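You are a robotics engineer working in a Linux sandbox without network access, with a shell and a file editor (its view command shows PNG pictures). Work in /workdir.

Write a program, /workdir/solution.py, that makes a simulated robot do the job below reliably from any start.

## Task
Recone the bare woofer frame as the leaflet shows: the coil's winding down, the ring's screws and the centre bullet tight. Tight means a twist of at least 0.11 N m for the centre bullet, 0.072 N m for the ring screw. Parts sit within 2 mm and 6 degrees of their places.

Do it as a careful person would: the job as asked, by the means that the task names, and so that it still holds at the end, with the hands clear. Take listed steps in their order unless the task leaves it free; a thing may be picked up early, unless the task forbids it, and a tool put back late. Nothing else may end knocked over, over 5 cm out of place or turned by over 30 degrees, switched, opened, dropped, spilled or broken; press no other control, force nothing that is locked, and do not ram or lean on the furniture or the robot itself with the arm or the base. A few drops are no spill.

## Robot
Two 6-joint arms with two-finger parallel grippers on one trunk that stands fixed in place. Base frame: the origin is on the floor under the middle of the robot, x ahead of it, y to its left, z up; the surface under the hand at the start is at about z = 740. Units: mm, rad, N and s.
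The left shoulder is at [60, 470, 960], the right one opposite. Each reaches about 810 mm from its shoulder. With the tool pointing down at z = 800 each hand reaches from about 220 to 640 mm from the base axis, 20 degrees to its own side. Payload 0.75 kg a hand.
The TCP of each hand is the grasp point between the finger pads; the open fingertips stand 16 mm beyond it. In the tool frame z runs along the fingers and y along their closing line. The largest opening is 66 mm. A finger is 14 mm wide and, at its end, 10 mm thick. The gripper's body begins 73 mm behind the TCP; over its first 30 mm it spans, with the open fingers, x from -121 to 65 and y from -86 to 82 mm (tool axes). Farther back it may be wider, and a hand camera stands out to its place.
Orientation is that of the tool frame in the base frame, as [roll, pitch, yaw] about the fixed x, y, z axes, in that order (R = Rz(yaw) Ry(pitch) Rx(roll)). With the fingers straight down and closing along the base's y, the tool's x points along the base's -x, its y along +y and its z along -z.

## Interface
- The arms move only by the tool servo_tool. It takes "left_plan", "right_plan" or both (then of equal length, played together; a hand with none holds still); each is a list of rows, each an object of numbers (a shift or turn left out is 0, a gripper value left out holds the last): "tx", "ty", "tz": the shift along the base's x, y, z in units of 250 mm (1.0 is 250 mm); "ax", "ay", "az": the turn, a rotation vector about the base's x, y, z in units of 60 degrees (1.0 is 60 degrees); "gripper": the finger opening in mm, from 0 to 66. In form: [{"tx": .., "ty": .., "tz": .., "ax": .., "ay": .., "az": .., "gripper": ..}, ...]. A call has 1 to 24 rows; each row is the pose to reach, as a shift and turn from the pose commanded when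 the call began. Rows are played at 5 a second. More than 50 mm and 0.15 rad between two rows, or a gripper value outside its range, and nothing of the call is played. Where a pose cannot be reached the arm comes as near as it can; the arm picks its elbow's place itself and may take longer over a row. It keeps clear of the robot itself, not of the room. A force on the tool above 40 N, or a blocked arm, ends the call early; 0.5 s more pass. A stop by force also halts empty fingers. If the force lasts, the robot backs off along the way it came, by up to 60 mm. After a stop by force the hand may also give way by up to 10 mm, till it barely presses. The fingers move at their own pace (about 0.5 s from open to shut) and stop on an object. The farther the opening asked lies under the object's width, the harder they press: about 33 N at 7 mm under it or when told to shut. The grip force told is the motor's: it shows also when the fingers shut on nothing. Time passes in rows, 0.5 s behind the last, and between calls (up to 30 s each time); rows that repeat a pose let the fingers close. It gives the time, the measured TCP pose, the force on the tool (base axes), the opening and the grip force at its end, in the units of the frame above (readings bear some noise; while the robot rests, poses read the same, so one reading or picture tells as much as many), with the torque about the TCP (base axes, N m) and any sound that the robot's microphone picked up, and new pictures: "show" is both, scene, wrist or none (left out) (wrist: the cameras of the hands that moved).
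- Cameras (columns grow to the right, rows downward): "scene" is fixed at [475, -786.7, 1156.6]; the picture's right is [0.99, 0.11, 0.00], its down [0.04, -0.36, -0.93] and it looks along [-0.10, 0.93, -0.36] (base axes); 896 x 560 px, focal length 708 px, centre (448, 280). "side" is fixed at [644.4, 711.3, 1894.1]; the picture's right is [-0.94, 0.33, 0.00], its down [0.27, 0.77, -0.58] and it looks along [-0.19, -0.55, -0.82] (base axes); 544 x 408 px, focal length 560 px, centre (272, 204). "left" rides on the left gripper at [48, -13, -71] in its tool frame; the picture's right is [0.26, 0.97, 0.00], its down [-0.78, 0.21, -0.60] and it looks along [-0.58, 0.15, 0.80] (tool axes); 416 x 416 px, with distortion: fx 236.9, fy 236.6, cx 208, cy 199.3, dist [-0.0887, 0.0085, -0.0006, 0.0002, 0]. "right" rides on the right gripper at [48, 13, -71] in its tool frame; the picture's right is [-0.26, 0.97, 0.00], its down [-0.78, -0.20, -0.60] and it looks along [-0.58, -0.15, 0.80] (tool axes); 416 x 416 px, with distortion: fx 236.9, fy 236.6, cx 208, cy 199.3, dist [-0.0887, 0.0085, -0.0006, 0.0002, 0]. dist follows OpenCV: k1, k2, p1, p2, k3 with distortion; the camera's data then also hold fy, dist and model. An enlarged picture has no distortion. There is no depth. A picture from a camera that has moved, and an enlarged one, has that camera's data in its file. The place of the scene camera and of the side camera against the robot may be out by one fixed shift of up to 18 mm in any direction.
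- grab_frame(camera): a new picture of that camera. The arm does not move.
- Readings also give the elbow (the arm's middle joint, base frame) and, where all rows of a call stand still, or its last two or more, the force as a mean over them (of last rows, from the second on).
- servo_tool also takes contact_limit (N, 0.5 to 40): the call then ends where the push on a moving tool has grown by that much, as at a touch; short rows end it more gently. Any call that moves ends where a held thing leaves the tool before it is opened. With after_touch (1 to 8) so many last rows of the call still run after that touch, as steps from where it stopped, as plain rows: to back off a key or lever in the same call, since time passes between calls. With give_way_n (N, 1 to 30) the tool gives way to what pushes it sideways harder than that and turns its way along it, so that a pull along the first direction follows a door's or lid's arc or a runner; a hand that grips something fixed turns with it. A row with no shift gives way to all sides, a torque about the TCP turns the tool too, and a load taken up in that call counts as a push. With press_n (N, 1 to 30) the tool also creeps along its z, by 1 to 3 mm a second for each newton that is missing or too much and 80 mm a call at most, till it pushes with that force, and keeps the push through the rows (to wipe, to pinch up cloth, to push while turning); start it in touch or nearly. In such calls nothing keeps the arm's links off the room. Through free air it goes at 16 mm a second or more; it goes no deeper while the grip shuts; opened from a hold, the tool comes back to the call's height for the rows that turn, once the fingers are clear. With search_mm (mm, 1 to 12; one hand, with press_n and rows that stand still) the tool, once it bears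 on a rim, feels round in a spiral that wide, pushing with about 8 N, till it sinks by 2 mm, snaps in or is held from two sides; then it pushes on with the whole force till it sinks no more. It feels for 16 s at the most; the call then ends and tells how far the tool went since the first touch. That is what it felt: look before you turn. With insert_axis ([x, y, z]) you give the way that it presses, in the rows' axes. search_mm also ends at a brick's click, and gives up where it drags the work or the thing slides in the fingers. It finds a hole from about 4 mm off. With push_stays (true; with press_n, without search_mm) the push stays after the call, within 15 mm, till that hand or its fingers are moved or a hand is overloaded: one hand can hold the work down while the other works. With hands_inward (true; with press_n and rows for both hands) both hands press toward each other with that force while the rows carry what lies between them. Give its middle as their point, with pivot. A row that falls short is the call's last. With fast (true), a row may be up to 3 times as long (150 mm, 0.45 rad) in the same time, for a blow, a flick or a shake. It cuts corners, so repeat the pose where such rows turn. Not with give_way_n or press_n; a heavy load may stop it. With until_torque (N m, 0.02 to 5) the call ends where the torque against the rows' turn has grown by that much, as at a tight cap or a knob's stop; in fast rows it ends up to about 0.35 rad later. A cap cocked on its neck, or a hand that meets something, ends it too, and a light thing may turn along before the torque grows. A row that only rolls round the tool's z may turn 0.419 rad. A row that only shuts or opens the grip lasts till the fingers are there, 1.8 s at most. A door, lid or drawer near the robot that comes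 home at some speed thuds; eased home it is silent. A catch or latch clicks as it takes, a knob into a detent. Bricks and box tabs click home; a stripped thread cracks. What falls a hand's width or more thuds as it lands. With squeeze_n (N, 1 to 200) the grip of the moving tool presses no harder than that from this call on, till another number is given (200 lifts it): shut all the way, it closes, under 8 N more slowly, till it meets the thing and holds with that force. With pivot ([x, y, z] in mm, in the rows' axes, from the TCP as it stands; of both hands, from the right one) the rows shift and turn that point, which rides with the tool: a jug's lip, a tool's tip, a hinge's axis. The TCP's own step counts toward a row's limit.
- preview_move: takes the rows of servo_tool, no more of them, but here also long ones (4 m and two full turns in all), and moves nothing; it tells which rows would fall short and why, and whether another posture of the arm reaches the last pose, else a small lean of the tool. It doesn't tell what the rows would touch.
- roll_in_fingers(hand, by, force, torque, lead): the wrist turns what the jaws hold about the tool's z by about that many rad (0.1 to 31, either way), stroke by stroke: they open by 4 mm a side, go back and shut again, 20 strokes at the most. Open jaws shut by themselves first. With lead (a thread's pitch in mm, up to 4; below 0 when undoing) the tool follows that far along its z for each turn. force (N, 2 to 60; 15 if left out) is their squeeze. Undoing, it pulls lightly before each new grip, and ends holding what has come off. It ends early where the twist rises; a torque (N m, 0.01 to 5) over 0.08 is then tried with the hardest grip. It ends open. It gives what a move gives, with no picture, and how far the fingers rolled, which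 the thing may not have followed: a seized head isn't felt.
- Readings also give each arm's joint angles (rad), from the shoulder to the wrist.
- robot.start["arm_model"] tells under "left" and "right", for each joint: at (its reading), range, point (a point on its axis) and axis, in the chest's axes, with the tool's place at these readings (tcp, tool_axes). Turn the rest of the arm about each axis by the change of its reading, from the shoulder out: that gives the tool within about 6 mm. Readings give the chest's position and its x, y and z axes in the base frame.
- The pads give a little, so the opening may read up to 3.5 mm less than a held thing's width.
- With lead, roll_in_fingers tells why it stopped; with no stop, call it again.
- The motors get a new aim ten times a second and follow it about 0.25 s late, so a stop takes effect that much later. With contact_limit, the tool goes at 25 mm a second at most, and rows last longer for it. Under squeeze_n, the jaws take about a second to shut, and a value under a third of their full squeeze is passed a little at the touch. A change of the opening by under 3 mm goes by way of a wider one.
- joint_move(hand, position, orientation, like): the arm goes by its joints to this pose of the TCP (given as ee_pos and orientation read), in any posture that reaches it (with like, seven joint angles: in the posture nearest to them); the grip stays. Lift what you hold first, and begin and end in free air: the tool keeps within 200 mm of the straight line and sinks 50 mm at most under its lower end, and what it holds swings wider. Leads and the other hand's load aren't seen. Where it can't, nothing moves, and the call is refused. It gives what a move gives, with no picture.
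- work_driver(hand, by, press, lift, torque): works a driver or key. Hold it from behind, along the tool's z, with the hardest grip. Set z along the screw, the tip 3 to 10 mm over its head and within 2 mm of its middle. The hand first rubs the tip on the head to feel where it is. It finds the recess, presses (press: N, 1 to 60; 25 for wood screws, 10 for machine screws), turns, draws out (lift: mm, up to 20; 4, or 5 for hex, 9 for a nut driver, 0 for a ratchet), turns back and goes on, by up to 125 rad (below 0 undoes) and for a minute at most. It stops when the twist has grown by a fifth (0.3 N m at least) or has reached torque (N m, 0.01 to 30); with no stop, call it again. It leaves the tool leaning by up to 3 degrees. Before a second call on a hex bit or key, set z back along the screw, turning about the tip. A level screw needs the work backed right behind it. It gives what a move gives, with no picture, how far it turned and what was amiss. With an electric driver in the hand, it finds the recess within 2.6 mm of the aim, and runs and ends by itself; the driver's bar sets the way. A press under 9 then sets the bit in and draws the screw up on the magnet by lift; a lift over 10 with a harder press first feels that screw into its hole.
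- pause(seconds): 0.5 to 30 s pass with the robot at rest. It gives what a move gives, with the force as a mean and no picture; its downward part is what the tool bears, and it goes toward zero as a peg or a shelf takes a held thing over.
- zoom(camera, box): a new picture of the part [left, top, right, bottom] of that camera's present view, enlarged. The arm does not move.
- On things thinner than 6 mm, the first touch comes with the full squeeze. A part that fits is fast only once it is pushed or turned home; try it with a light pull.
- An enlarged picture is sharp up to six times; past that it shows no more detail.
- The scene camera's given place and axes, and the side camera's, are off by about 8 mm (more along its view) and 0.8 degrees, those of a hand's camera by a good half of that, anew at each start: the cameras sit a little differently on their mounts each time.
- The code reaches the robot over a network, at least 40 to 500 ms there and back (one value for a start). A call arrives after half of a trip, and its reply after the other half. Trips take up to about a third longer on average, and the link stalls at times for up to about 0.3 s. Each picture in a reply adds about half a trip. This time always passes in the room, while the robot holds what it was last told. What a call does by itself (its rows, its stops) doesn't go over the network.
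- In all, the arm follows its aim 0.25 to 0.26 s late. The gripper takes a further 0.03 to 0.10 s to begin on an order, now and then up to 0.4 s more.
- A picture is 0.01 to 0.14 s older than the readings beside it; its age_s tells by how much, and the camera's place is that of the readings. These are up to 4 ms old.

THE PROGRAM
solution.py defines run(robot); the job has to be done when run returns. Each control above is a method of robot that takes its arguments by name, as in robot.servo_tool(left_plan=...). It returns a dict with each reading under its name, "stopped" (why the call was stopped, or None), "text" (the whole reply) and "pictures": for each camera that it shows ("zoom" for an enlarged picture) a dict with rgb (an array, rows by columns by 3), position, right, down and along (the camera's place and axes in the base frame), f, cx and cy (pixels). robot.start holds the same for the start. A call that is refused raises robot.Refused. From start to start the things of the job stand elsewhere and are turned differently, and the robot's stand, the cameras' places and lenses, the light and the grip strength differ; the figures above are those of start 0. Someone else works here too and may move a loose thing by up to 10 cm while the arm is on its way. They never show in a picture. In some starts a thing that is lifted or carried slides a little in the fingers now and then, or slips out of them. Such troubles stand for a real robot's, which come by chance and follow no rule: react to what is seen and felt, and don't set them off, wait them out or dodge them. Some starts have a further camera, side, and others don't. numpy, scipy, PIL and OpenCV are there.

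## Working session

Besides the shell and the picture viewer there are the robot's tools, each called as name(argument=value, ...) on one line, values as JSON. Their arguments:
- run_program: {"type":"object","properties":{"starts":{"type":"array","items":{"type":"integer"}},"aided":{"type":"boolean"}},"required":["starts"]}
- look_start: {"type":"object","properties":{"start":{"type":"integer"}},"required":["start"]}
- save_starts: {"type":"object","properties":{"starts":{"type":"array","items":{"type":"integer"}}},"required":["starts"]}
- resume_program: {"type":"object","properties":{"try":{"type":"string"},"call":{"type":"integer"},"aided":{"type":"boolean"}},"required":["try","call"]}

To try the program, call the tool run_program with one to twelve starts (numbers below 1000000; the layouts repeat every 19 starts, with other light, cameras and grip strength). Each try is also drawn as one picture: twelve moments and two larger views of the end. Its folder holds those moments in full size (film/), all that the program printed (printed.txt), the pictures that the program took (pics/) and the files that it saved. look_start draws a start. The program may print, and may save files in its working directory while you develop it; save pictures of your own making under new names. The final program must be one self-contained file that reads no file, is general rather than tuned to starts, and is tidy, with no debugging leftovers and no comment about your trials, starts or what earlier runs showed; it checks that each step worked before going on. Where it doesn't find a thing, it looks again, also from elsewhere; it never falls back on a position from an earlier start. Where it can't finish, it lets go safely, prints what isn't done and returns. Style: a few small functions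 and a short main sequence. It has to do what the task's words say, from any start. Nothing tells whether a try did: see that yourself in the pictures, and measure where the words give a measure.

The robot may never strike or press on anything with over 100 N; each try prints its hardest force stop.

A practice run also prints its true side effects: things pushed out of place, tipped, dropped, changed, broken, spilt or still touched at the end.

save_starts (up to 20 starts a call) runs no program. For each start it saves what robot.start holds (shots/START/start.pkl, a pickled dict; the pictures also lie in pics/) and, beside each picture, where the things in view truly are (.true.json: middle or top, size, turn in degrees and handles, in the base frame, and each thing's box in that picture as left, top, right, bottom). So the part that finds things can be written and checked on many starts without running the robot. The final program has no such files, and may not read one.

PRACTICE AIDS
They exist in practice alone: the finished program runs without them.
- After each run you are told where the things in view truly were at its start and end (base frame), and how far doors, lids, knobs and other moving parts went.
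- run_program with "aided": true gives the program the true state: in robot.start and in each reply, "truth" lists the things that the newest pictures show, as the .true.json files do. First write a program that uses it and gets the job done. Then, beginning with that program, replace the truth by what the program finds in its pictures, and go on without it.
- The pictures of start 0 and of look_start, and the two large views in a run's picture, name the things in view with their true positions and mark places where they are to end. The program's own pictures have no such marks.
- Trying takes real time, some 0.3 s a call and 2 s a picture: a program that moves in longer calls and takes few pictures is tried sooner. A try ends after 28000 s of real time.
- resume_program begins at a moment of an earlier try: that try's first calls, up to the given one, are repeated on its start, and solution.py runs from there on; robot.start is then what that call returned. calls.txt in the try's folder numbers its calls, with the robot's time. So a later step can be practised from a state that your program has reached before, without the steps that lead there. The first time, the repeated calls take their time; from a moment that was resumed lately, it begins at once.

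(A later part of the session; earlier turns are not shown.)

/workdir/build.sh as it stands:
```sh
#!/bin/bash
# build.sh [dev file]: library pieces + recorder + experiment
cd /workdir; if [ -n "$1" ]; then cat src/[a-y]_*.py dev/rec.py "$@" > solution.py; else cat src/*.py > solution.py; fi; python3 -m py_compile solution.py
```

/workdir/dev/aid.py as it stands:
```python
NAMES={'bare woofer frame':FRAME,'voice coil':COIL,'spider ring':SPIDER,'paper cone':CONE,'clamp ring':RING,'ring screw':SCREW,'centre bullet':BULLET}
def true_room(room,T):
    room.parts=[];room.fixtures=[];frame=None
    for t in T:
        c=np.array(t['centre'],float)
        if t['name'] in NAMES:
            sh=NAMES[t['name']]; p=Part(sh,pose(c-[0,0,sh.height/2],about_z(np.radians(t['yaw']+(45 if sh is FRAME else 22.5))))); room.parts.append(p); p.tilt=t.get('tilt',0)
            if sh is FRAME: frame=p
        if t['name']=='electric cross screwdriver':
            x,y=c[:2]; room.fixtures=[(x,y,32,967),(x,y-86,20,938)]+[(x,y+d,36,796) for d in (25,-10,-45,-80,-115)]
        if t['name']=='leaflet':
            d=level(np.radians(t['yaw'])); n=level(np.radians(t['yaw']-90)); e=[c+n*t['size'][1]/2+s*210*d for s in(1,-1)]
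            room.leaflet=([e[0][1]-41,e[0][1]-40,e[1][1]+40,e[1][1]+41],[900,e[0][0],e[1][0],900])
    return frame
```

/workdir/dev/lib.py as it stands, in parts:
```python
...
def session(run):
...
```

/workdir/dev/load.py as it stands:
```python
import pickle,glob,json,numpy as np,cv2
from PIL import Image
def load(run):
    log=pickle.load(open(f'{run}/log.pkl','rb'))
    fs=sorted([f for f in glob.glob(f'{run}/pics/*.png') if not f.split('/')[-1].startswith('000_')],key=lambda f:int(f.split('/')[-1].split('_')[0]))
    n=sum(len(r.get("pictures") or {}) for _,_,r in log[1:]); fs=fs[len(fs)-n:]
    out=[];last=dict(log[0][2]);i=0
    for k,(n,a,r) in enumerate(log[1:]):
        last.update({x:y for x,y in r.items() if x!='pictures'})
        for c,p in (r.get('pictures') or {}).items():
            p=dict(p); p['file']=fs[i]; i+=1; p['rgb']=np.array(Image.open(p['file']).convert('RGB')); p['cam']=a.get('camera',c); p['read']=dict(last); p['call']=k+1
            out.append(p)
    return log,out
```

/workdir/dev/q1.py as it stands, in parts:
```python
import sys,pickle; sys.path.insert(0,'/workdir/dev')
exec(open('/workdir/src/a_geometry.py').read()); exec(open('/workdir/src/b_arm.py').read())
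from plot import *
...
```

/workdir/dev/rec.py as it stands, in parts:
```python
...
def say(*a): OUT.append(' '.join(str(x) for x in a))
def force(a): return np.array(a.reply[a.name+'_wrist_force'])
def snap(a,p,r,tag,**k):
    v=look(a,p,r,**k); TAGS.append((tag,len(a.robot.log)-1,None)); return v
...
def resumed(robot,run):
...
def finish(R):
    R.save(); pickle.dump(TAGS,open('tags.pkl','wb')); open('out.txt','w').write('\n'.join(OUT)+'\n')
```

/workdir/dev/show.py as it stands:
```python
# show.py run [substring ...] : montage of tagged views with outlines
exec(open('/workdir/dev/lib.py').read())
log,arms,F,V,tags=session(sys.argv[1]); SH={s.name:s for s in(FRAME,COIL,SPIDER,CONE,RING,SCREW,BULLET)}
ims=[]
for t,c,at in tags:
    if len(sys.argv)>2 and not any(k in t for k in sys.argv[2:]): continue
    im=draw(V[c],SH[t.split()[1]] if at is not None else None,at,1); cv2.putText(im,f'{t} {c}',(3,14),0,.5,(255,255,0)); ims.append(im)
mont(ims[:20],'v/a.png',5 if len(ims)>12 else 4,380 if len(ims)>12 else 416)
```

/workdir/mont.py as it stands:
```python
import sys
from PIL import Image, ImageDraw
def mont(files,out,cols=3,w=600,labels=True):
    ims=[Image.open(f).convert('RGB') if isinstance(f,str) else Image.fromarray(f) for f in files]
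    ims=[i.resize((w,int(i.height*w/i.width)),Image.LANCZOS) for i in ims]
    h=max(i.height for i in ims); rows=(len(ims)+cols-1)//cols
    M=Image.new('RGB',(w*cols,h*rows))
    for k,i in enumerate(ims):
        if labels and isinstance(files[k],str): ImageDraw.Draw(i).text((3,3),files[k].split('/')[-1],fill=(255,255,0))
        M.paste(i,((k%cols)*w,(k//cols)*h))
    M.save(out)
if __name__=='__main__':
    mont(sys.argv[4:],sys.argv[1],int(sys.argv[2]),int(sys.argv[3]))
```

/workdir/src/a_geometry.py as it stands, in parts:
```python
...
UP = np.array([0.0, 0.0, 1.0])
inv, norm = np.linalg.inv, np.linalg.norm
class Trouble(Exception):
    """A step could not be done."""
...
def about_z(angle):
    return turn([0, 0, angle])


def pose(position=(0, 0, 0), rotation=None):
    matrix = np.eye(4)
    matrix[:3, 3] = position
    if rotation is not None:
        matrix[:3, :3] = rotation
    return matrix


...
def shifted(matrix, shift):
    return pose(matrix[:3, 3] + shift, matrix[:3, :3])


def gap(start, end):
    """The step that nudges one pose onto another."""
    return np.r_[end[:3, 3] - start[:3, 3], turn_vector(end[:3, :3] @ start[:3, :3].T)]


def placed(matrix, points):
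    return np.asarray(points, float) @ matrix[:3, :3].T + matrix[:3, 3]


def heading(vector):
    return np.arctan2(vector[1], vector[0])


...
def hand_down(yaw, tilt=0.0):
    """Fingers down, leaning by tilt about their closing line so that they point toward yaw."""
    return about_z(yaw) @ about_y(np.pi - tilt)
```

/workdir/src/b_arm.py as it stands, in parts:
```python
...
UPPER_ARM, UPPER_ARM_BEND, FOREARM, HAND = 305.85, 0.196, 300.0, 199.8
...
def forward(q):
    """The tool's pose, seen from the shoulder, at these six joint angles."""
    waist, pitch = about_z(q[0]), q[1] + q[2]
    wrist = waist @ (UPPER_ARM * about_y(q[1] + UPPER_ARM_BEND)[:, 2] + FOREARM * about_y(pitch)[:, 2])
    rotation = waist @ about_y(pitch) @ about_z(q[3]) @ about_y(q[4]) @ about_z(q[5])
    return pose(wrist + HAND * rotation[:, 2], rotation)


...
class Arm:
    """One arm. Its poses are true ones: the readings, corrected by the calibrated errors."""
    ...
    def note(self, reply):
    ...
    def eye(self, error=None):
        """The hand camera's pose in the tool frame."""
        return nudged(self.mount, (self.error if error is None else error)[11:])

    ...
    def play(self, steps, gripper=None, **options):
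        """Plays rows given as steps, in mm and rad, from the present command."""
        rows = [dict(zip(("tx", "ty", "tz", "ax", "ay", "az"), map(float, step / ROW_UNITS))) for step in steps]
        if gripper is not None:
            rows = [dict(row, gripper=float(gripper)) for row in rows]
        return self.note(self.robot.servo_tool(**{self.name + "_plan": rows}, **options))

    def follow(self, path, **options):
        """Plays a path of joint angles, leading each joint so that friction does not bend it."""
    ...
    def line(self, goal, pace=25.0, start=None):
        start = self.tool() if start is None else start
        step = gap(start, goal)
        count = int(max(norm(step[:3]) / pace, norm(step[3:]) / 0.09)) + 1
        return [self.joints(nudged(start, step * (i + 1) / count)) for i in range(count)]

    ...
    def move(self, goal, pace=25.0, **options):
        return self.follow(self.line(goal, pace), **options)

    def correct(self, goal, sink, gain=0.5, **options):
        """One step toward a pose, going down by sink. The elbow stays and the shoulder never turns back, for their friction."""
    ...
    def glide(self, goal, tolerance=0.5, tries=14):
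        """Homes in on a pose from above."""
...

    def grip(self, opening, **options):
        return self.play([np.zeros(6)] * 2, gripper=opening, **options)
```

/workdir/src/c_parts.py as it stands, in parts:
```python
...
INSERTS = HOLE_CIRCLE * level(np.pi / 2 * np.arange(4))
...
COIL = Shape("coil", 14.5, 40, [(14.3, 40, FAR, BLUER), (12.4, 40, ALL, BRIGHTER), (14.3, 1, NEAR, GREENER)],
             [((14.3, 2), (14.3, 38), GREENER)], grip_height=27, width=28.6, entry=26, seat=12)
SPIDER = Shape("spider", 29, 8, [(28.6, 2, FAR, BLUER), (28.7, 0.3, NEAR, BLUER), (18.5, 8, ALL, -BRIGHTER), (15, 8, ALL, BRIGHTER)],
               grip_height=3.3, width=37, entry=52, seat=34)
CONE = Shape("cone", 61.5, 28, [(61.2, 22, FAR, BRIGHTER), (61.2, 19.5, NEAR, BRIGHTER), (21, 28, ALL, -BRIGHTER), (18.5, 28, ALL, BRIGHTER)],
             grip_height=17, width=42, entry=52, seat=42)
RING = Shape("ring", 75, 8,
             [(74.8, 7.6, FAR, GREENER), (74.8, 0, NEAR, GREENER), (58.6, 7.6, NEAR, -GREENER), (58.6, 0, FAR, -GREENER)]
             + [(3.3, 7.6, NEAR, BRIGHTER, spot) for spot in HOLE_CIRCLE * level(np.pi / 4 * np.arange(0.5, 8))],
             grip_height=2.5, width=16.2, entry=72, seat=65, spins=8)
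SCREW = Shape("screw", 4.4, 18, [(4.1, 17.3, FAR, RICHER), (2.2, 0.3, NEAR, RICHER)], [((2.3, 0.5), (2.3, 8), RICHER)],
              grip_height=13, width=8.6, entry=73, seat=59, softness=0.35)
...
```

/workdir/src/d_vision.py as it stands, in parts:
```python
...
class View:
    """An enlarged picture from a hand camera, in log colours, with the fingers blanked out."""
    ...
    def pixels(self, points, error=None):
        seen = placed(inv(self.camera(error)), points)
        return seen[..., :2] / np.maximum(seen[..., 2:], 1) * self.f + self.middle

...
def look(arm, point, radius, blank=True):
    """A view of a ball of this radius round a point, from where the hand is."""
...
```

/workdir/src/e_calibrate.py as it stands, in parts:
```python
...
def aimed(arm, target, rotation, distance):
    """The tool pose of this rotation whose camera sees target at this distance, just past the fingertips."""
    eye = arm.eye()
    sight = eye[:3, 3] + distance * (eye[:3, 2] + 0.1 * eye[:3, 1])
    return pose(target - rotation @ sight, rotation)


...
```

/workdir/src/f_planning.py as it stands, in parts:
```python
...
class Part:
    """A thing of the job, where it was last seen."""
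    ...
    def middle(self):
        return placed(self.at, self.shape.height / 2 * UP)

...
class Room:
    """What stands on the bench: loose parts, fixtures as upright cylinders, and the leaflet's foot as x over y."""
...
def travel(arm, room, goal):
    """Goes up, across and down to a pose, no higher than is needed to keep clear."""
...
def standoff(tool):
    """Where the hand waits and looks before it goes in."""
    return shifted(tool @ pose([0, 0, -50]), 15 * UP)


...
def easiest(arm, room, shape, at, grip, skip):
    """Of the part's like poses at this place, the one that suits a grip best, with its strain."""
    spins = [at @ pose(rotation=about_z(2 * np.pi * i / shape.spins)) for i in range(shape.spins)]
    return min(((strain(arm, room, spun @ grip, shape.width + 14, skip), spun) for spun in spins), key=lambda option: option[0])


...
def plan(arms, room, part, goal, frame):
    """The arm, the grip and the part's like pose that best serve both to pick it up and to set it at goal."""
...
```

```bash
cd /workdir; cat > src/g_handling.py <<'E'


# ---------------------------------------------------------------- handling

def eyed(arm, part, margin=6):
    return look(arm, part.middle(), np.hypot(part.shape.radius, part.shape.height / 2) + margin)


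def rest(arm, room, frame):
    """Takes an arm out of the way, to where its camera watches the frame."""
    target = frame.at[:3, 3] + 60 * UP
    sight = np.array([60, target[1] - arm.side * max(430, 400 + arm.side * target[1]), -330])
    slope = np.arctan2(norm(sight[:2]), -sight[2])
    travel(arm, room, aimed(arm, target, hand_down(heading(sight), slope - 0.68), norm(sight)))


def refit(part, views, spread, reaches=(4, 2, 1, 0.5)):
    """Moves a part to where the views show it, if they do."""
    at, share = fit(part.shape, part.at, views, spread, reaches)
    if share > 0.4:
        part.at = at
    return share > 0.4


def weigh_grip(arm):
    """Measures how the held part sits in the fingers."""
    held = Part(arm.load.shape, arm.tool() @ arm.load.at)
    ring = held.shape is RING
    spread = np.diag([2, 0.6, 1, 0.03 if ring else 0.01, 0.06, 0.03 * ring]) @ np.kron(np.eye(2), arm.load.at[:3, :3])
    seen = refit(held, [eyed(arm, held)], spread)
    arm.load.at = inv(arm.tool()) @ held.at
    return seen


def pick(arm, room, part, grip):
    shape = part.shape
    spread = np.array([3, 3, 0.5, 0.03 * (shape is CONE), 0.03 * (shape is CONE), 0.03 * (shape is RING)])
    arm.grip(shape.width + 14)
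    travel(arm, room, standoff(part.at @ grip))
    views = [eyed(arm, part)]
    if not refit(part, views, spread):
        raise Trouble(f"the {shape.name} is not where it was")
    arm.move(part.at @ shifted(grip, 16 * UP), pace=15)
    refit(part, views + [eyed(arm, part)], spread / 2)
    arm.glide(part.at @ grip)
    arm.grip(0, squeeze_n=20)
    arm.grip(0)
    if abs(arm.opening - shape.width + 1) > 3:
        raise Trouble(f"the fingers missed the {shape.name}")
    room.parts.remove(part)
    arm.load = Part(shape, inv(arm.tool()) @ part.at)
    arm.move(shifted(arm.tool(), 30 * part.at[:3, 2]), pace=10)
    weigh_grip(arm)


def lower(arm, goal, depth):
    """Lowers the hand along the line over goal till something bears it, or it is depth below; returns its height over goal."""
    heights = [gap(goal, arm.tool())[2]]
    while heights[-1] > -depth and len(heights) < 25:
        arm.correct(goal, 2.5, gain=0.3)
        heights.append(gap(goal, arm.tool())[2])
        if len(heights) > 2 and heights[-3] - heights[-1] < 1.5 and arm.reply[arm.name + "_wrist_force"][2] > 8:
            break
    return heights[-1]


def let_go(arm):
    arm.grip(arm.load.shape.width + 12)
    arm.load = None
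    arm.move(shifted(arm.tool(), 45 * UP), pace=12)
E
cat > dev/trace.py <<'E'
_fit=fit
def fit(shape,guess,views,spread,reaches=(4,2,1,.5)):
    at,q=_fit(shape,guess,views,spread,reaches); g=gap(guess,at)
    import sys as _s; who=_s._getframe(2).f_code.co_name
    if who not in('calibrate',):
        say('  fit',who,shape.name,[v.call for v in views],g[:3],np.degrees(g[3:]),round(q,2),'at',at[:3,3])
        for v in views: TAGS.append((f'{who} {shape.name} {q:.2f}',v.call,at))
    return at,q
_vi=View.__init__
def _init(s,arm,*a,**k): _vi(s,arm,*a,**k); s.call=len(arm.robot.log)-1
View.__init__=_init
_c=Arm.correct
def _correct(a,goal,sink,*p,**k):
    r=_c(a,goal,sink,*p,**k); g=gap(goal,a.tool()); say('      c',len(a.robot.log)-1,g[:3],round(np.degrees(norm(g[3:])),1),force(a),r['stopped'] or ''); return r
Arm.correct=_correct
_n=Arm.note
def _note(a,r):
    _n(a,r); x=[l for l in r.get('text','').split('\n') if not l.startswith(('left_','right_','clock','chest','left joints','right joints','stops so'))]
    if x and hasattr(a,'mount'): say('    !!',len(a.robot.log)-1,x)
    return r
Arm.note=_note
_g=Arm.grip
def _grip(a,o,**k): r=_g(a,o,**k); say('    grip',len(a.robot.log)-1,o,a.opening,r[a.name+'_finger_force']); return r
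Arm.grip=_grip
def truth_now(R):
    T={}
    for t in R.grab_frame(camera='scene').get('truth',[]): T.setdefault(t['name'],[]).append((t['centre'],t.get('yaw'),t.get('tilt'),t.get('foot_top_z')))
    return T
E
cat > dev/e10.py <<'E'
def insert(arm,other,room,frame,place):
    shape=arm.load.shape
    _,spun=easiest(arm,room,shape,frame.at@place,inv(arm.load.at),[frame]); place=inv(frame.at)@spun
    tool=lambda h:shifted(frame.at@place,h*UP)@inv(arm.load.at)
    rise=shape.entry-shape.seat
    travel(arm,room,tool(rise+50))
    refit(frame,[eyed(other,frame)],[3,3,0,0,0,.03])
    arm.move(tool(rise+16),pace=15); weigh_grip(arm)
    arm.glide(tool(rise+2),.4)
    say('lowered',lower(arm,tool(0),2))
    snap(other,(frame.at@place)[:3,3],40 if shape.radius<20 else 90,'in '+shape.name)
def run(robot):
    R,arms,F=resumed(robot,'012_start1')
    try:
        room=Room(); frame=true_room(room,R.start['truth']); room.parts=[p for p in room.parts if p.shape not in(COIL,SPIDER,CONE)]
        for a in arms: rest(a,room,frame)
        for a in arms: refit(frame,[eyed(a,frame)],[3,3,0,0,0,.03])
        part=[p for p in room.parts if p.shape is RING][0]; place=pose([0,0,65],about_z(np.pi/8))
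        arm,grip,part.at=plan(arms,room,part,frame.at@place,frame); other=arms[arm is arms[0]]
        pick(arm,room,part,grip); insert(arm,other,room,frame,place); let_go(arm)
        p=Part(RING,frame.at@place); refit(p,[eyed(a,p) for a in arms],[2,2,3,.03,.03,.02]); rest(arm,room,frame)
        say(truth_now(R))
    finally: finish(R)
E
./build.sh dev/aid.py dev/trace.py dev/e10.py
```

```text
(no output)
```

resume_program(try="012_start1", call=181, aided=true)

```text
start 1: the program crashed; ended at 371 s after 50 calls; force stops 0; side effects: wf cone is still touched; picture: runs/015_start1/film.png
truly, at the start (base frame, mm): bare woofer frame middle [359.0, 81.0, 776.0], turned -102.0 degrees; voice coil middle [403.0, 203.0, 760.0], turned -100.0 degrees; spider ring middle [338.0, 323.0, 754.0], turned -87.0 degrees; paper cone middle [495.0, 355.0, 754.0], turned -139.0 degrees; clamp ring middle [392.0, -195.0, 744.0], turned 4.0 degrees; centre bullet middle [504.0, -91.0, 777.0], turned -97.0 degrees; ring screw middle [574.0, 85.0, 749.0], turned -17.0 degrees; ring screw middle [382.0, -83.0, 749.0], turned 5.0 degrees; ring screw middle [560.0, 216.0, 749.0], turned -150.0 degrees; ring screw middle [494.0, 101.0, 749.0], turned 118.0 degrees; electric cross screwdriver middle [549.0, -148.0, 899.0], turned -90.0 degrees; way bar (green end pushed in: it drives in; red: o middle [544.0, -148.0, 848.0], slid to 5.0 (shut -5.0, open 5.0); cross screwdriver middle [550.0, -234.0, 841.0], turned -90.0 degrees; electric cross screwdriver shaft middle [550.0, -148.0, 795.0], turned to -0.0 degrees (shut 0.0, open 360.0); leaflet middle [746.0, 225.0, 873.0], turned -84.0 degrees
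truly, at the end (base frame, mm): bare woofer frame middle [361.0, 81.0, 776.0], turned -102.0 degrees; voice coil middle [361.0, 81.0, 772.0], turned -111.0 degrees; spider ring middle [361.0, 81.0, 778.0], turned -111.0 degrees; paper cone middle [362.0, 81.0, 796.0], turned -177.0 degrees; clamp ring middle [361.0, 81.0, 809.0], turned 123.0 degrees; centre bullet middle [504.0, -91.0, 777.0], turned -97.0 degrees; ring screw middle [574.0, 85.0, 749.0], turned -17.0 degrees; ring screw middle [382.0, -83.0, 749.0], turned 5.0 degrees; ring screw middle [560.0, 216.0, 749.0], turned -150.0 degrees; ring screw middle [494.0, 101.0, 749.0], turned 118.0 degrees; way bar (green end pushed in: it drives in; red: o middle [544.0, -148.0, 848.0], slid to 5.0 (shut -5.0, open 5.0); electric cross screwdriver shaft middle [550.0, -148.0, 795.0], turned to -0.0 degrees (shut 0.0, open 360.0); electric cross screwdriver middle [549.0, -148.0, 899.0], turned -90.0 degrees; cross screwdriver middle [550.0, -234.0, 841.0], turned -90.0 degrees
truly, parts that move: way bar (green end pushed in: it drives in; red: o slides from -5 (shut) to 5 (open) mm: 5 at the start, 5 to 5 on the way, 5 at the end; electric cross screwdriver shaft turns from 0 (shut) to 360 (open) degrees: -0 at the start, -0 to -0 on the way, -0 at the end
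Traceback (most recent call last):
  File "solution.py", line 819, in run
    pick(arm,room,part,grip); insert(arm,other,room,frame,place); let_go(arm)
                                                                  ~~~~~~^^^^^
  File "solution.py", line 713, in let_go
    arm.move(shifted(arm.tool(), 45 * UP), pace=12)
    ~~~~~~~~^^^^^^^^^^^^^^^^^^^^^^^^^^^^^^^^^^^^^^^
  File "solution.py", line 205, in move
    return self.follow(self.line(goal, pace), **options)
           ~~~~~~~~~~~^^^^^^^^^^^^^^^^^^^^^^^^^^^^^^^^^^
  File "solution.py", line 187, in follow
    if self.play(steps + steps[-1:], **options)["stopped"]:
       ~~~~~~~~~^^^^^^^^^^^^^^^^^^^^^^^^^^^^^^^
  File "solution.py", line 180, in play
    return self.note(self.robot.servo_tool(**{self.name + "_plan": rows}, **options))
                     ~~~~~~~~~~~~~~~~~~~~~^^^^^^^^^^^^^^^^^^^^^^^^^^^^^^^^^^^^^^^^^^
  File "solution.py", line 726, in f
    r=getattr(s.r,n)(**k); s.log.append((n,k,s.strip(r))); s.last.update(r); return r
Refused: row 1 steps farther than a row can; nothing moved
```

```bash
cd /workdir; d=$(ls -d runs/* | tail -1); cat $d/out.txt $d/printed.txt; python3 dev/show.py $d
```

```text
  fit run frame [6] [0.52 0.76 0.  ] [0.   0.   0.08] 0.72 at [359.52  81.76 740.  ]
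  fit run frame [7] [-1.44 -0.64  0.  ] [ 0.    0.   -0.04] 0.64 at [358.08  81.12 740.  ]
    grip 8 30.2 29.8 0.0
  fit pick ring [11] [-5.1  -1.2   0.05] [ 0.    0.   -0.27] 0.9 at [ 386.9  -196.2   740.05]
  fit pick ring [11, 13] [ 0.07  0.01 -0.09] [ 0.    0.   -0.01] 0.88 at [ 386.97 -196.19  739.96]
      c 14 [-0.11 -1.   10.89] 0.4 [-0.1  0.3  5.1] 
      c 15 [-0.39 -0.81  5.1 ] 0.4 [1.4 0.1 5.6] 
      c 16 [-1.08 -0.9   1.73] 0.3 [-1.8 -3.2  6.3] 
      c 17 [ 0.28  0.86 -0.13] 0.8 [4.6 2.7 4.1] 
      c 18 [ 0.31  1.23 -0.35] 1.0 [-1.6 -3.8  3.5] 
      c 19 [ 0.2   1.15 -0.44] 0.9 [-2.  -1.   3.6] 
      c 20 [-0.72  0.06 -0.81] 0.6 [-5.3 -4.9  2.7] 
      c 21 [-0.74 -0.14 -0.9 ] 0.5 [-5.  -7.5  3.4] 
      c 22 [-0.74 -0.14 -1.  ] 0.5 [-3.3 -2.7  2.2] 
      c 23 [-0.64 -0.24 -1.1 ] 0.5 [-8.6 -8.2  3.3] 
      c 24 [-0.15 -0.85 -1.  ] 0.4 [-3.7 -4.8  4.8] 
      c 25 [ 0.07 -0.06 -1.22] 0.6 [-0.8  1.9  3.9] 
    grip 26 0 15.6 18.6
    grip 27 0 15.6 19.6
  fit weigh_grip ring [29] [1.66 0.22 0.09] [-0.16  0.02  1.27] 0.67 at [ 388.52 -195.68  767.31]
  fit insert frame [33] [1.5  0.75 0.  ] [0.   0.   0.06] 0.71 at [359.58  81.88 740.  ]
  fit weigh_grip ring [35] [-0.53  0.05  0.01] [-0.13  0.05  0.24] 0.54 at [357.79  80.87 829.62]
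      c 36 [-1.75 -0.87  7.53] 0.3 [2.1 2.3 5.8] 
      c 37 [-1.95 -1.16  2.25] 0.5 [-1.6 -2.8  3.5] 
      c 38 [-1.64 -1.06  0.14] 0.4 [ -8.8 -16.7   1.6] 
      c 39 [-0.83 -0.57 -0.36] 0.4 [-11.8 -21.1  -0.4] 
      c 40 [ 0.3   0.41 -2.71] 0.2 [-0.1 -0.3  1.7] 
      c 41 [ 0.29  0.21 -2.71] 0.2 [0.3 1.4 1.4] 
      c 42 [0.29 0.11 5.99] 0.2 [3.6 7.7 5. ] 
      c 43 [ 0.48 -0.29  4.7 ] 0.2 [-11.4 -22.4   0. ] 
      c 44 [ 0.58 -0.39  4.4 ] 0.2 [-11.3 -20.1   2.7] 
      c 45 [ 0.87 -0.39  4.31] 0.1 [ -7.1 -13.6   5.1] 
      c 46 [ 0.87 -0.58  1.03] 0.1 [-4.  -8.3  9.3] 
      c 47 [ 0.87 -0.49  1.03] 0.1 [-4.2 -7.  11. ] 
      c 48 [ 0.98 -0.39  0.91] 0.1 [-2.7 -5.7 13.2] 
lowered 0.9147205484183587
    grip 50 28.2 27.9 0.0
Traceback (most recent call last):
  File "solution.py", line 819, in run
    pick(arm,room,part,grip); insert(arm,other,room,frame,place); let_go(arm)
                                                                  ~~~~~~^^^^^
  File "solution.py", line 713, in let_go
    arm.move(shifted(arm.tool(), 45 * UP), pace=12)
    ~~~~~~~~^^^^^^^^^^^^^^^^^^^^^^^^^^^^^^^^^^^^^^^
  File "solution.py", line 205, in move
    return self.follow(self.line(goal, pace), **options)
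           ~~~~~~~~~~~^^^^^^^^^^^^^^^^^^^^^^^^^^^^^^^^^^
  File "solution.py", line 187, in follow
    if self.play(steps + steps[-1:], **options)["stopped"]:
       ~~~~~~~~~^^^^^^^^^^^^^^^^^^^^^^^^^^^^^^^
  File "solution.py", line 180, in play
    return self.note(self.robot.servo_tool(**{self.name + "_plan": rows}, **options))
                     ~~~~~~~~~~~~~~~~~~~~~^^^^^^^^^^^^^^^^^^^^^^^^^^^^^^^^^^^^^^^^^^
  File "solution.py", line 726, in f
    r=getattr(s.r,n)(**k); s.log.append((n,k,s.strip(r))); s.last.update(r); return r
Refused: row 1 steps farther than a row can; nothing moved
```

```bash
cd /workdir; cat > dev/q13.py <<'E'
exec(open('/workdir/dev/lib.py').read())
log,arms,F,V,tags=session('runs/015_start1'); a=arms['right']
for i in (46,47,48,50):
    a.note(log[i][2]); print(a.q,a.lag*1000,log[i][2]['right_moment'],log[i][2]['right_joint angles'],gap(forward(a.q),forward(a.q+a.lag)), norm(placed(a.tool(),[0,0,-HAND])-a.shoulder))
p=a.line(shifted(a.tool(),45*UP),12); print(np.array(p))
print([ (j['range']) for j in [dict(range=r) for r in log[0][2]['arm_model']['right']['range']]])
E
python3 dev/q13.py
```

```text
[ 1.1   0.89  0.93 -0.01  1.29 -1.48] [ 0.54 41.79  8.74  2.   -3.2  -0.  ] [-0.26, 0.03, -0.03] [1.101, 0.894, 0.0, 0.935, -0.01, 1.286, -1.482] [ -4.24  -6.84 -26.03  -0.04   0.02   0.  ] 565.9522251348487
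[ 1.1   0.89  0.94 -0.01  1.29 -1.48] [-1.02 46.54 10.35  2.65 -6.46 -0.  ] [-0.5, 0.11, -0.07] [1.101, 0.894, 0.0, 0.935, -0.01, 1.286, -1.482] [ -3.84  -7.71 -29.16  -0.04   0.03  -0.  ] 565.8422584594726
[ 1.1   0.89  0.94 -0.01  1.28 -1.48] [ 0.54 58.57 16.69  4.39 -0.06 -0.  ] [-0.09, -0.17, -0.04] [1.101, 0.892, 0.0, 0.941, -0.01, 1.281, -1.482] [ -7.26 -11.8  -37.56  -0.07   0.04  -0.  ] 565.566489913929
[ 1.1   0.89  0.94 -0.01  1.28 -1.48] [ 0.95 42.82  5.73  2.49 -4.59  0.  ] [-0.36, 0.07, 0.01] [1.101, 0.892, 0.0, 0.941, -0.01, 1.276, -1.482] [ -4.09  -5.83 -25.83  -0.04   0.02   0.  ] 565.6330774861035
[[ 1.1   0.88  0.92 -0.01  1.3  -1.48]
 [ 1.1   0.87  0.91 -0.01  1.33 -1.48]
 [ 1.1   0.86  0.89 -0.01  1.36 -1.48]
 [ 1.1   0.85  0.87 -0.01  1.39 -1.48]]
[[-3.05433, 3.05433], [-1.81514, 1.22173], [0.0, 0.0], [0.03491, 3.10669], [-3.05433, 3.05433], [-1.8326, 2.19911], [-3.05433, 3.05433]]
```

```bash
cd /workdir; python3 - <<'E'
s=open('/workdir/src/b_arm.py').read()
s=s.replace('''            if self.play(steps + steps[-1:], **options)["stopped"]:''','''            if self.play([steps[0] / 2] + steps + steps[-1:], **options)["stopped"]:''')
s=s.replace('''    def grip(self''','''    def relax(self):
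        """Stops pushing: the command goes to where the arm is."""
        self.follow([self.q])

    def grip(self''')
open('/workdir/src/b_arm.py','w').write(s)
s=open('/workdir/src/g_handling.py').read()
s=s.replace('''def let_go(arm):
''','''def let_go(arm):
    arm.relax()
''')
open('/workdir/src/g_handling.py','w').write(s)
E
tail -2 runs/015_start1/calls.txt
sed -n '1,/^def run/p' dev/e10.py | head -n -1 > dev/h2.py
cat > dev/e11.py <<'E'
def run(robot):
    R,arms,F=resumed(robot,'015_start1'); L,Rr=arms
    try:
        room=Room(); frame=true_room(room,R.start['truth']); room.parts=[p for p in room.parts if p.shape not in(COIL,SPIDER,CONE,RING)]
        Rr.move(shifted(Rr.tool(),45*UP),pace=12); rest(Rr,room,frame)
        frame.at=F=shifted(F,[.5,.8,0])
        ring=Part(RING,F@pose([0,0,65],about_z(np.pi/8))); refit(ring,[eyed(a,ring) for a in arms],[2,2,1,0,0,.02])
        part=min([p for p in room.parts if p.shape is SCREW],key=lambda p:norm(p.at[:2,3]-[494,101]))
        k=int(np.argmin(norm(placed(F,INSERTS)-L.shoulder,axis=1))); place=pose(INSERTS[k]+[0,0,59])
        grip=pose([0,0,14]-hand_down(0)@np.array([1.,0,16]),hand_down(0))
        _,part.at=easiest(L,room,SCREW,part.at,grip,[part])
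        pick(L,room,part,grip); say('held',inv(L.load.at)[:3,3])
        arm=L; shape=SCREW
        _,spun=easiest(arm,room,shape,frame.at@place,inv(arm.load.at),[frame]); place=inv(frame.at)@spun
        tool=lambda h:shifted(frame.at@place,h*UP)@inv(arm.load.at)
        travel(arm,room,tool(14+50))
        refit(ring,[eyed(a,ring) for a in arms],[2,2,1,0,0,.02]); frame.at=ring.at@inv(pose([0,0,65],about_z(np.pi/8)))
        arm.move(tool(14+16),pace=15); weigh_grip(arm)
        arm.glide(tool(14+2),.4); snap(L,placed(frame.at@place,[0,0,20]),20,'over screw')
        say('lowered',lower(arm,tool(0),0))
        snap(L,placed(frame.at@place,[0,0,15]),20,'in screw'); snap(Rr,placed(frame.at@place,[0,0,15]),20,'in screw')
        arm.relax(); say(truth_now(R)['ring screw'])
    finally: finish(R)
E
./build.sh dev/aid.py dev/trace.py dev/h2.py dev/e11.py
```

```text
229 369.3 s zoom
230 370.9 s servo_tool
```

resume_program(try="015_start1", call=230, aided=true)

```text
start 1: the program ran to its end; ended at 452 s after 59 calls; force stops 0; side effects: wf screw3 is still touched; picture: runs/016_start1/film.png
truly, at the start (base frame, mm): bare woofer frame middle [359.0, 81.0, 776.0], turned -102.0 degrees; voice coil middle [403.0, 203.0, 760.0], turned -100.0 degrees; spider ring middle [338.0, 323.0, 754.0], turned -87.0 degrees; paper cone middle [495.0, 355.0, 754.0], turned -139.0 degrees; clamp ring middle [392.0, -195.0, 744.0], turned 4.0 degrees; centre bullet middle [504.0, -91.0, 777.0], turned -97.0 degrees; ring screw middle [574.0, 85.0, 749.0], turned -17.0 degrees; ring screw middle [382.0, -83.0, 749.0], turned 5.0 degrees; ring screw middle [560.0, 216.0, 749.0], turned -150.0 degrees; ring screw middle [494.0, 101.0, 749.0], turned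 118.0 degrees; electric cross screwdriver middle [549.0, -148.0, 899.0], turned -90.0 degrees; way bar (green end pushed in: it drives in; red: o middle [544.0, -148.0, 848.0], slid to 5.0 (shut -5.0, open 5.0); cross screwdriver middle [550.0, -234.0, 841.0], turned -90.0 degrees; electric cross screwdriver shaft middle [550.0, -148.0, 795.0], turned to -0.0 degrees (shut 0.0, open 360.0); leaflet middle [746.0, 225.0, 873.0], turned -84.0 degrees
truly, at the end (base frame, mm): bare woofer frame middle [361.0, 80.0, 776.0], turned -102.0 degrees; voice coil middle [361.0, 80.0, 772.0], turned -111.0 degrees; spider ring middle [360.0, 81.0, 778.0], turned -111.0 degrees; paper cone middle [361.0, 81.0, 796.0], turned -177.0 degrees; clamp ring middle [361.0, 80.0, 809.0], turned 123.0 degrees; centre bullet middle [504.0, -91.0, 777.0], turned -97.0 degrees; ring screw middle [574.0, 85.0, 749.0], turned -17.0 degrees; ring screw middle [560.0, 216.0, 749.0], turned -150.0 degrees; ring screw middle [320.0, 133.0, 823.0], turned 131.0 degrees; way bar (green end pushed in: it drives in; red: o middle [544.0, -148.0, 848.0], slid to 5.0 (shut -5.0, open 5.0); electric cross screwdriver shaft middle [550.0, -148.0, 795.0], turned to -0.0 degrees (shut 0.0, open 360.0); electric cross screwdriver middle [549.0, -148.0, 899.0], turned -90.0 degrees; scrap tray middle [420.0, -490.0, 754.0], turned -90.0 degrees; cross screwdriver middle [550.0, -234.0, 841.0], turned -90.0 degrees; leaflet middle [746.0, 225.0, 873.0], turned -84.0 degrees
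truly, parts that move: way bar (green end pushed in: it drives in; red: o slides from -5 (shut) to 5 (open) mm: 5 at the start, 5 to 5 on the way, 5 at the end; electric cross screwdriver shaft turns from 0 (shut) to 360 (open) degrees: -0 at the start, -0 to -0 on the way, -0 at the end
```

```bash
cd /workdir; d=$(ls -d runs/* | tail -1); cat $d/out.txt $d/printed.txt; python3 dev/show.py $d
```

```text
  fit run ring [6, 7] [ 0.59 -0.13  0.53] [0.   0.   0.19] 0.54 at [360.09  81.67 805.53]
    grip 8 22.6 22.1 0.0
  fit pick screw [11] [-0.32 -2.45 -0.03] [0. 0. 0.] 0.62 at [493.68  98.55 739.97]
  fit pick screw [11, 13] [0.05 0.02 0.05] [0. 0. 0.] 0.68 at [493.73  98.57 740.02]
      c 14 [-0.37  0.55  9.67] 0.4 [-8.6  8.   4.1] 
      c 15 [-0.57  0.73  4.28] 0.4 [-8.9  7.4  5. ] 
      c 16 [-1.16  0.62 -0.21] 0.6 [-20.   16.8   4.2] 
      c 17 [-1.18 -0.79 -0.21] 0.3 [-7.   5.8  4.2] 
      c 18 [-1.08 -0.89 -0.41] 0.3 [-6.7  5.8  3.8] 
      c 19 [-0.09 -1.3  -1.83] 0.4 [ 5.6 -5.6  2.4] 
      c 20 [-0.78 -0.4  -2.92] 0.2 [10.1 -8.8  1.7] 
      c 21 [-0.88 -0.2  -3.12] 0.2 [ 6.3 -5.3  1. ] 
      c 22 [-0.87 -0.   -3.42] 0.2 [ 4.5 -5.6  1.1] 
      c 23 [-0.47  0.49 -3.33] 0.2 [-6.8  5.5  0.5] 
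      c 24 [-0.37  0.59 -3.33] 0.2 [-8.2  6.1  2.2] 
      c 25 [ 1.44  1.28 -3.73] 0.4 [-4.8  4.1  1.4] 
      c 26 [ 1.04  0.78 -3.73] 0.4 [-1.8  1.8  1.1] 
      c 27 [ 0.44  0.69 -4.33] 0.4 [11.8 -9.1  0.9] 
    grip 28 0 8.1 19.4
    grip 29 0 8.1 18.6
  fit weigh_grip screw [31] [0. 0. 0.] [0. 0. 0.] 0.0 at [494.39  98.19 767.44]
held [ 0.3  -0.45 25.58]
  fit run ring [34, 35] [-2.9  -3.87  2.  ] [ 0.    0.   -0.14] 0.56 at [357.19  77.8  807.52]
  fit weigh_grip screw [37] [0. 0. 0.] [0. 0. 0.] 0.0 at [318.96 134.14 832.7 ]
      c 38 [-1.65 -0.55  6.31] 0.6 [0.4 1.3 5.6] 
      c 39 [-1.26 -1.17  3.12] 0.6 [ 0.2 -0.9  4.7] 
      c 40 [-1.45 -0.78  0.13] 0.6 [-4.9  5.4  2.7] 
      c 41 [-1.45 -0.68  0.03] 0.6 [-4.   5.   1.8] 
      c 42 [-0.85  0.21 -0.77] 0.8 [-5.1  5.   2.7] 
      c 43 [-0.35  0.6  -0.87] 0.8 [-5.   3.9  2.8] 
      c 44 [ 0.74  0.88 -1.58] 0.6 [ 2.1 -3.9  4. ] 
      c 45 [ 0.65  1.08 -1.77] 0.7 [0.9 1.2 3.8] 
      c 46 [ 0.65  1.08 -1.87] 0.7 [-0.6  0.6  2.9] 
      c 47 [ 0.55  1.18 -2.07] 0.7 [-0.5  0.4  3.6] 
      c 48 [ 0.64  1.18 -2.28] 0.7 [-4.7  5.8  0.8] 
      c 49 [-0.74 -0.2  -2.37] 0.7 [-2.2  1.9  2.4] 
      c 50 [-0.75 -0.3  -2.47] 0.7 [-1.4  2.5  2.4] 
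      c 51 [-0.75 -0.4  -2.47] 0.7 [-1.9  2.2  2.3] 
      c 53 [-0.35 -0.9  13.52] 0.5 [-2.   2.6  4.1] 
      c 54 [ 0.04 -1.02 10.93] 0.5 [-4.4  4.6  4.8] 
      c 55 [ 0.14 -1.12 10.72] 0.4 [-5.7  7.6  8.4] 
      c 56 [ 0.93 -2.53 10.72] 0.2 [-2.   2.3 10.7] 
lowered 10.715729026991426
[([574.0, 85.0, 749.0], -17.0, 0, [740.0, 758.0]), ([382.0, -83.0, 749.0], 5.0, 0, [740.0, 758.0]), ([560.0, 216.0, 749.0], -150.0, 0, [740.0, 758.0]), ([320.0, 133.0, 823.0], 131.0, 5, [813.0, 832.0])]
```

View /workdir/v/a.png

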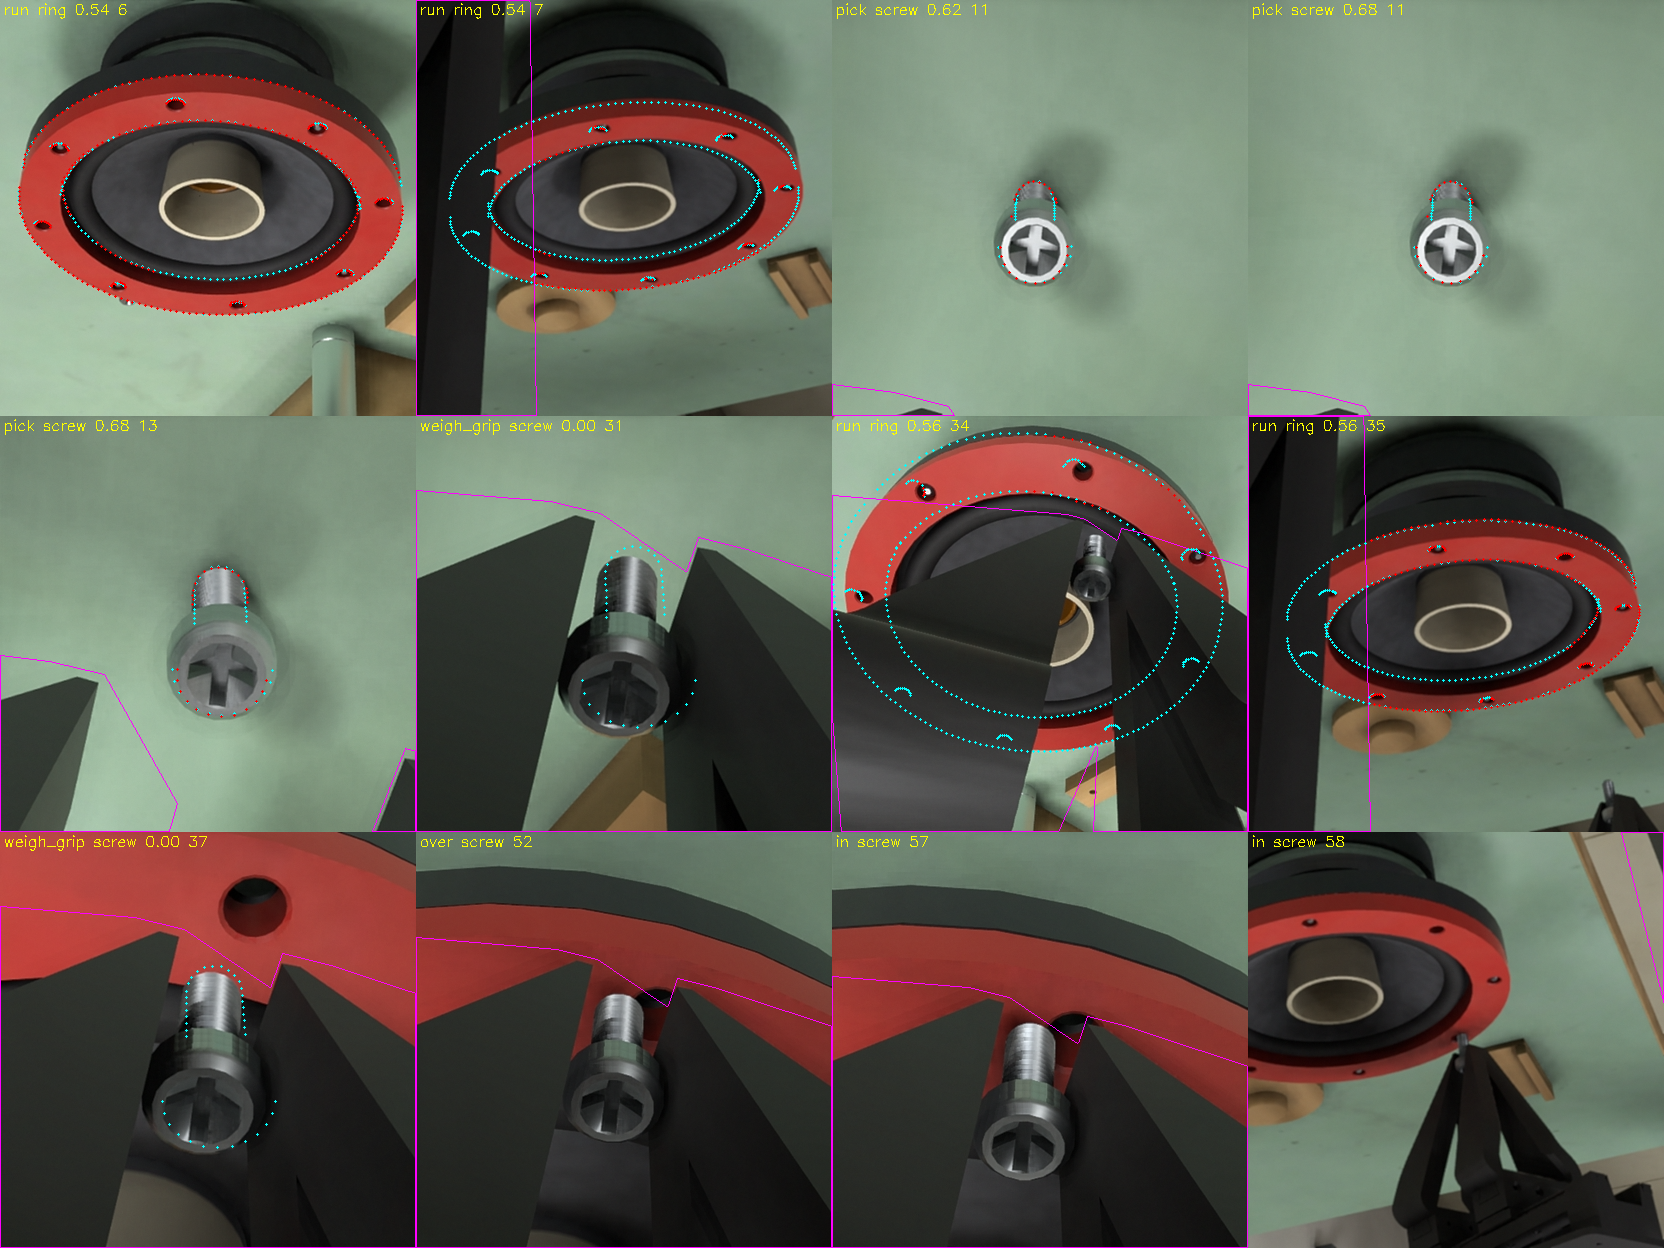

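```bash
cd /workdir; cat > dev/q14.py <<'E'
exec(open('/workdir/dev/lib.py').read())
ims=[]
log,arms,F,V,tags=session('runs/016_start1'); log2,arms2,F2,V2,_=session('runs/014_start1')
FG=np.array(eval(sys.argv[1]),float)
for v in (V[31],V[34],V[7],V2[12],V2[26],V2[62]):
    im=np.clip((v.rgb/255.)**.55*255,0,255).astype(np.uint8); im=cv2.resize(im,None,fx=1.5,fy=1.5)
    for side in(-1,1):
        c=v.pixels(placed(v.tool(),(FG+[0,v.opening/2,0])*[1,side,1]))*1.5
        cv2.polylines(im,[cv2.convexHull(c.round().astype(np.int32))],True,(255,0,255),1)
        for i,u in enumerate(c): cv2.putText(im,str(i),tuple(u.astype(int).tolist()),0,.4,(255,255,0))
    ims.append(im)
mont(ims,'v/a.png',3,624)
E
python3 dev/q14.py "[[-2.3,0,16.3],[8.8,0,16.3],[-2.3,2.5,16.3],[8.8,2.5,16.3],[-9,0,-20],[19,0,-20],[-16,24,-42],[30,24,-42],[30,3,-42]]"
```

```text
(no output)
```

View /workdir/v/a.png

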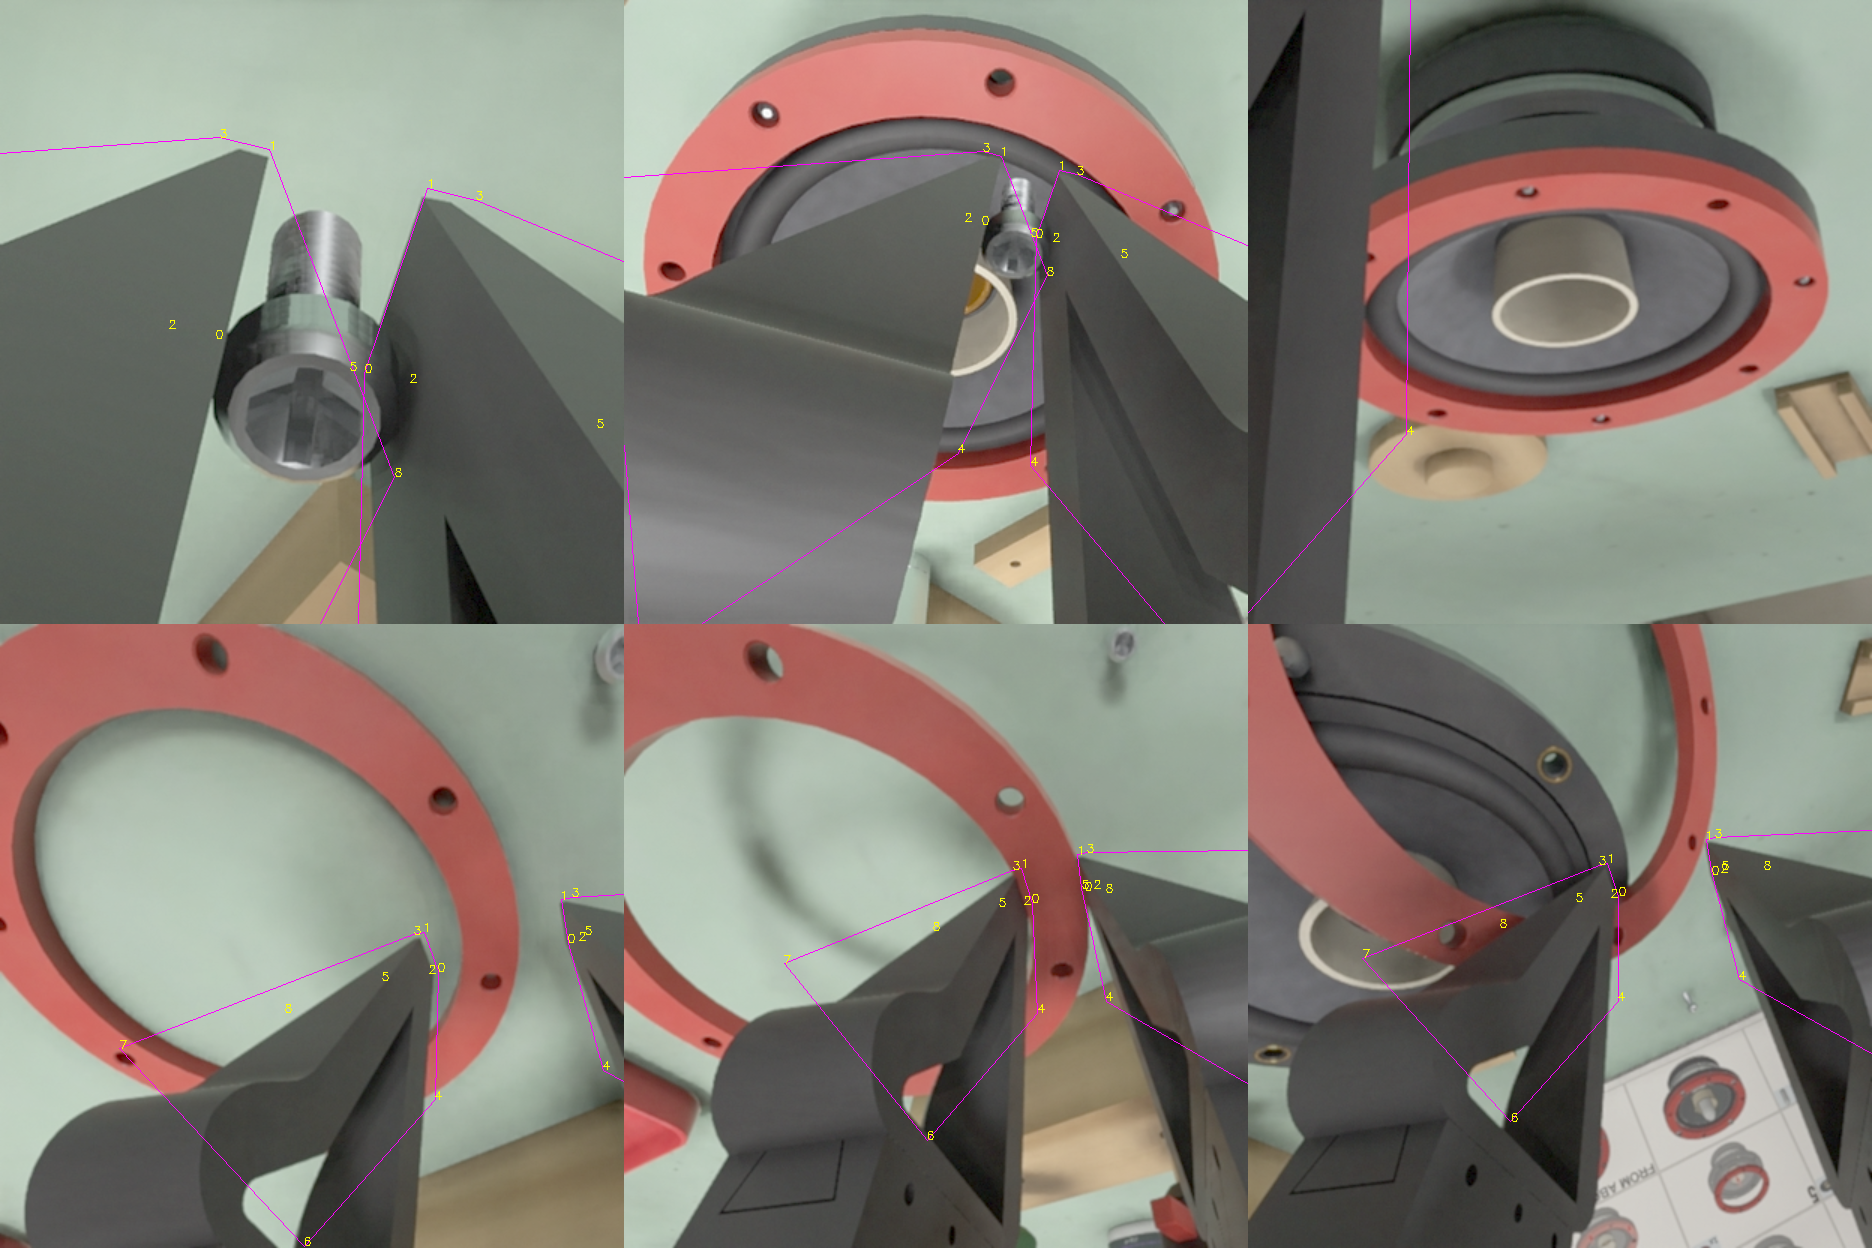

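```bash
cd /workdir; python3 dev/q14.py "[[-2.3,0,16.3],[8.8,0,16.3],[8.8,2,16.3],[-25,1,-60],[-25,60,-60],[20,6,-42],[20,30,-42]]"
```

```text
(no output)
```

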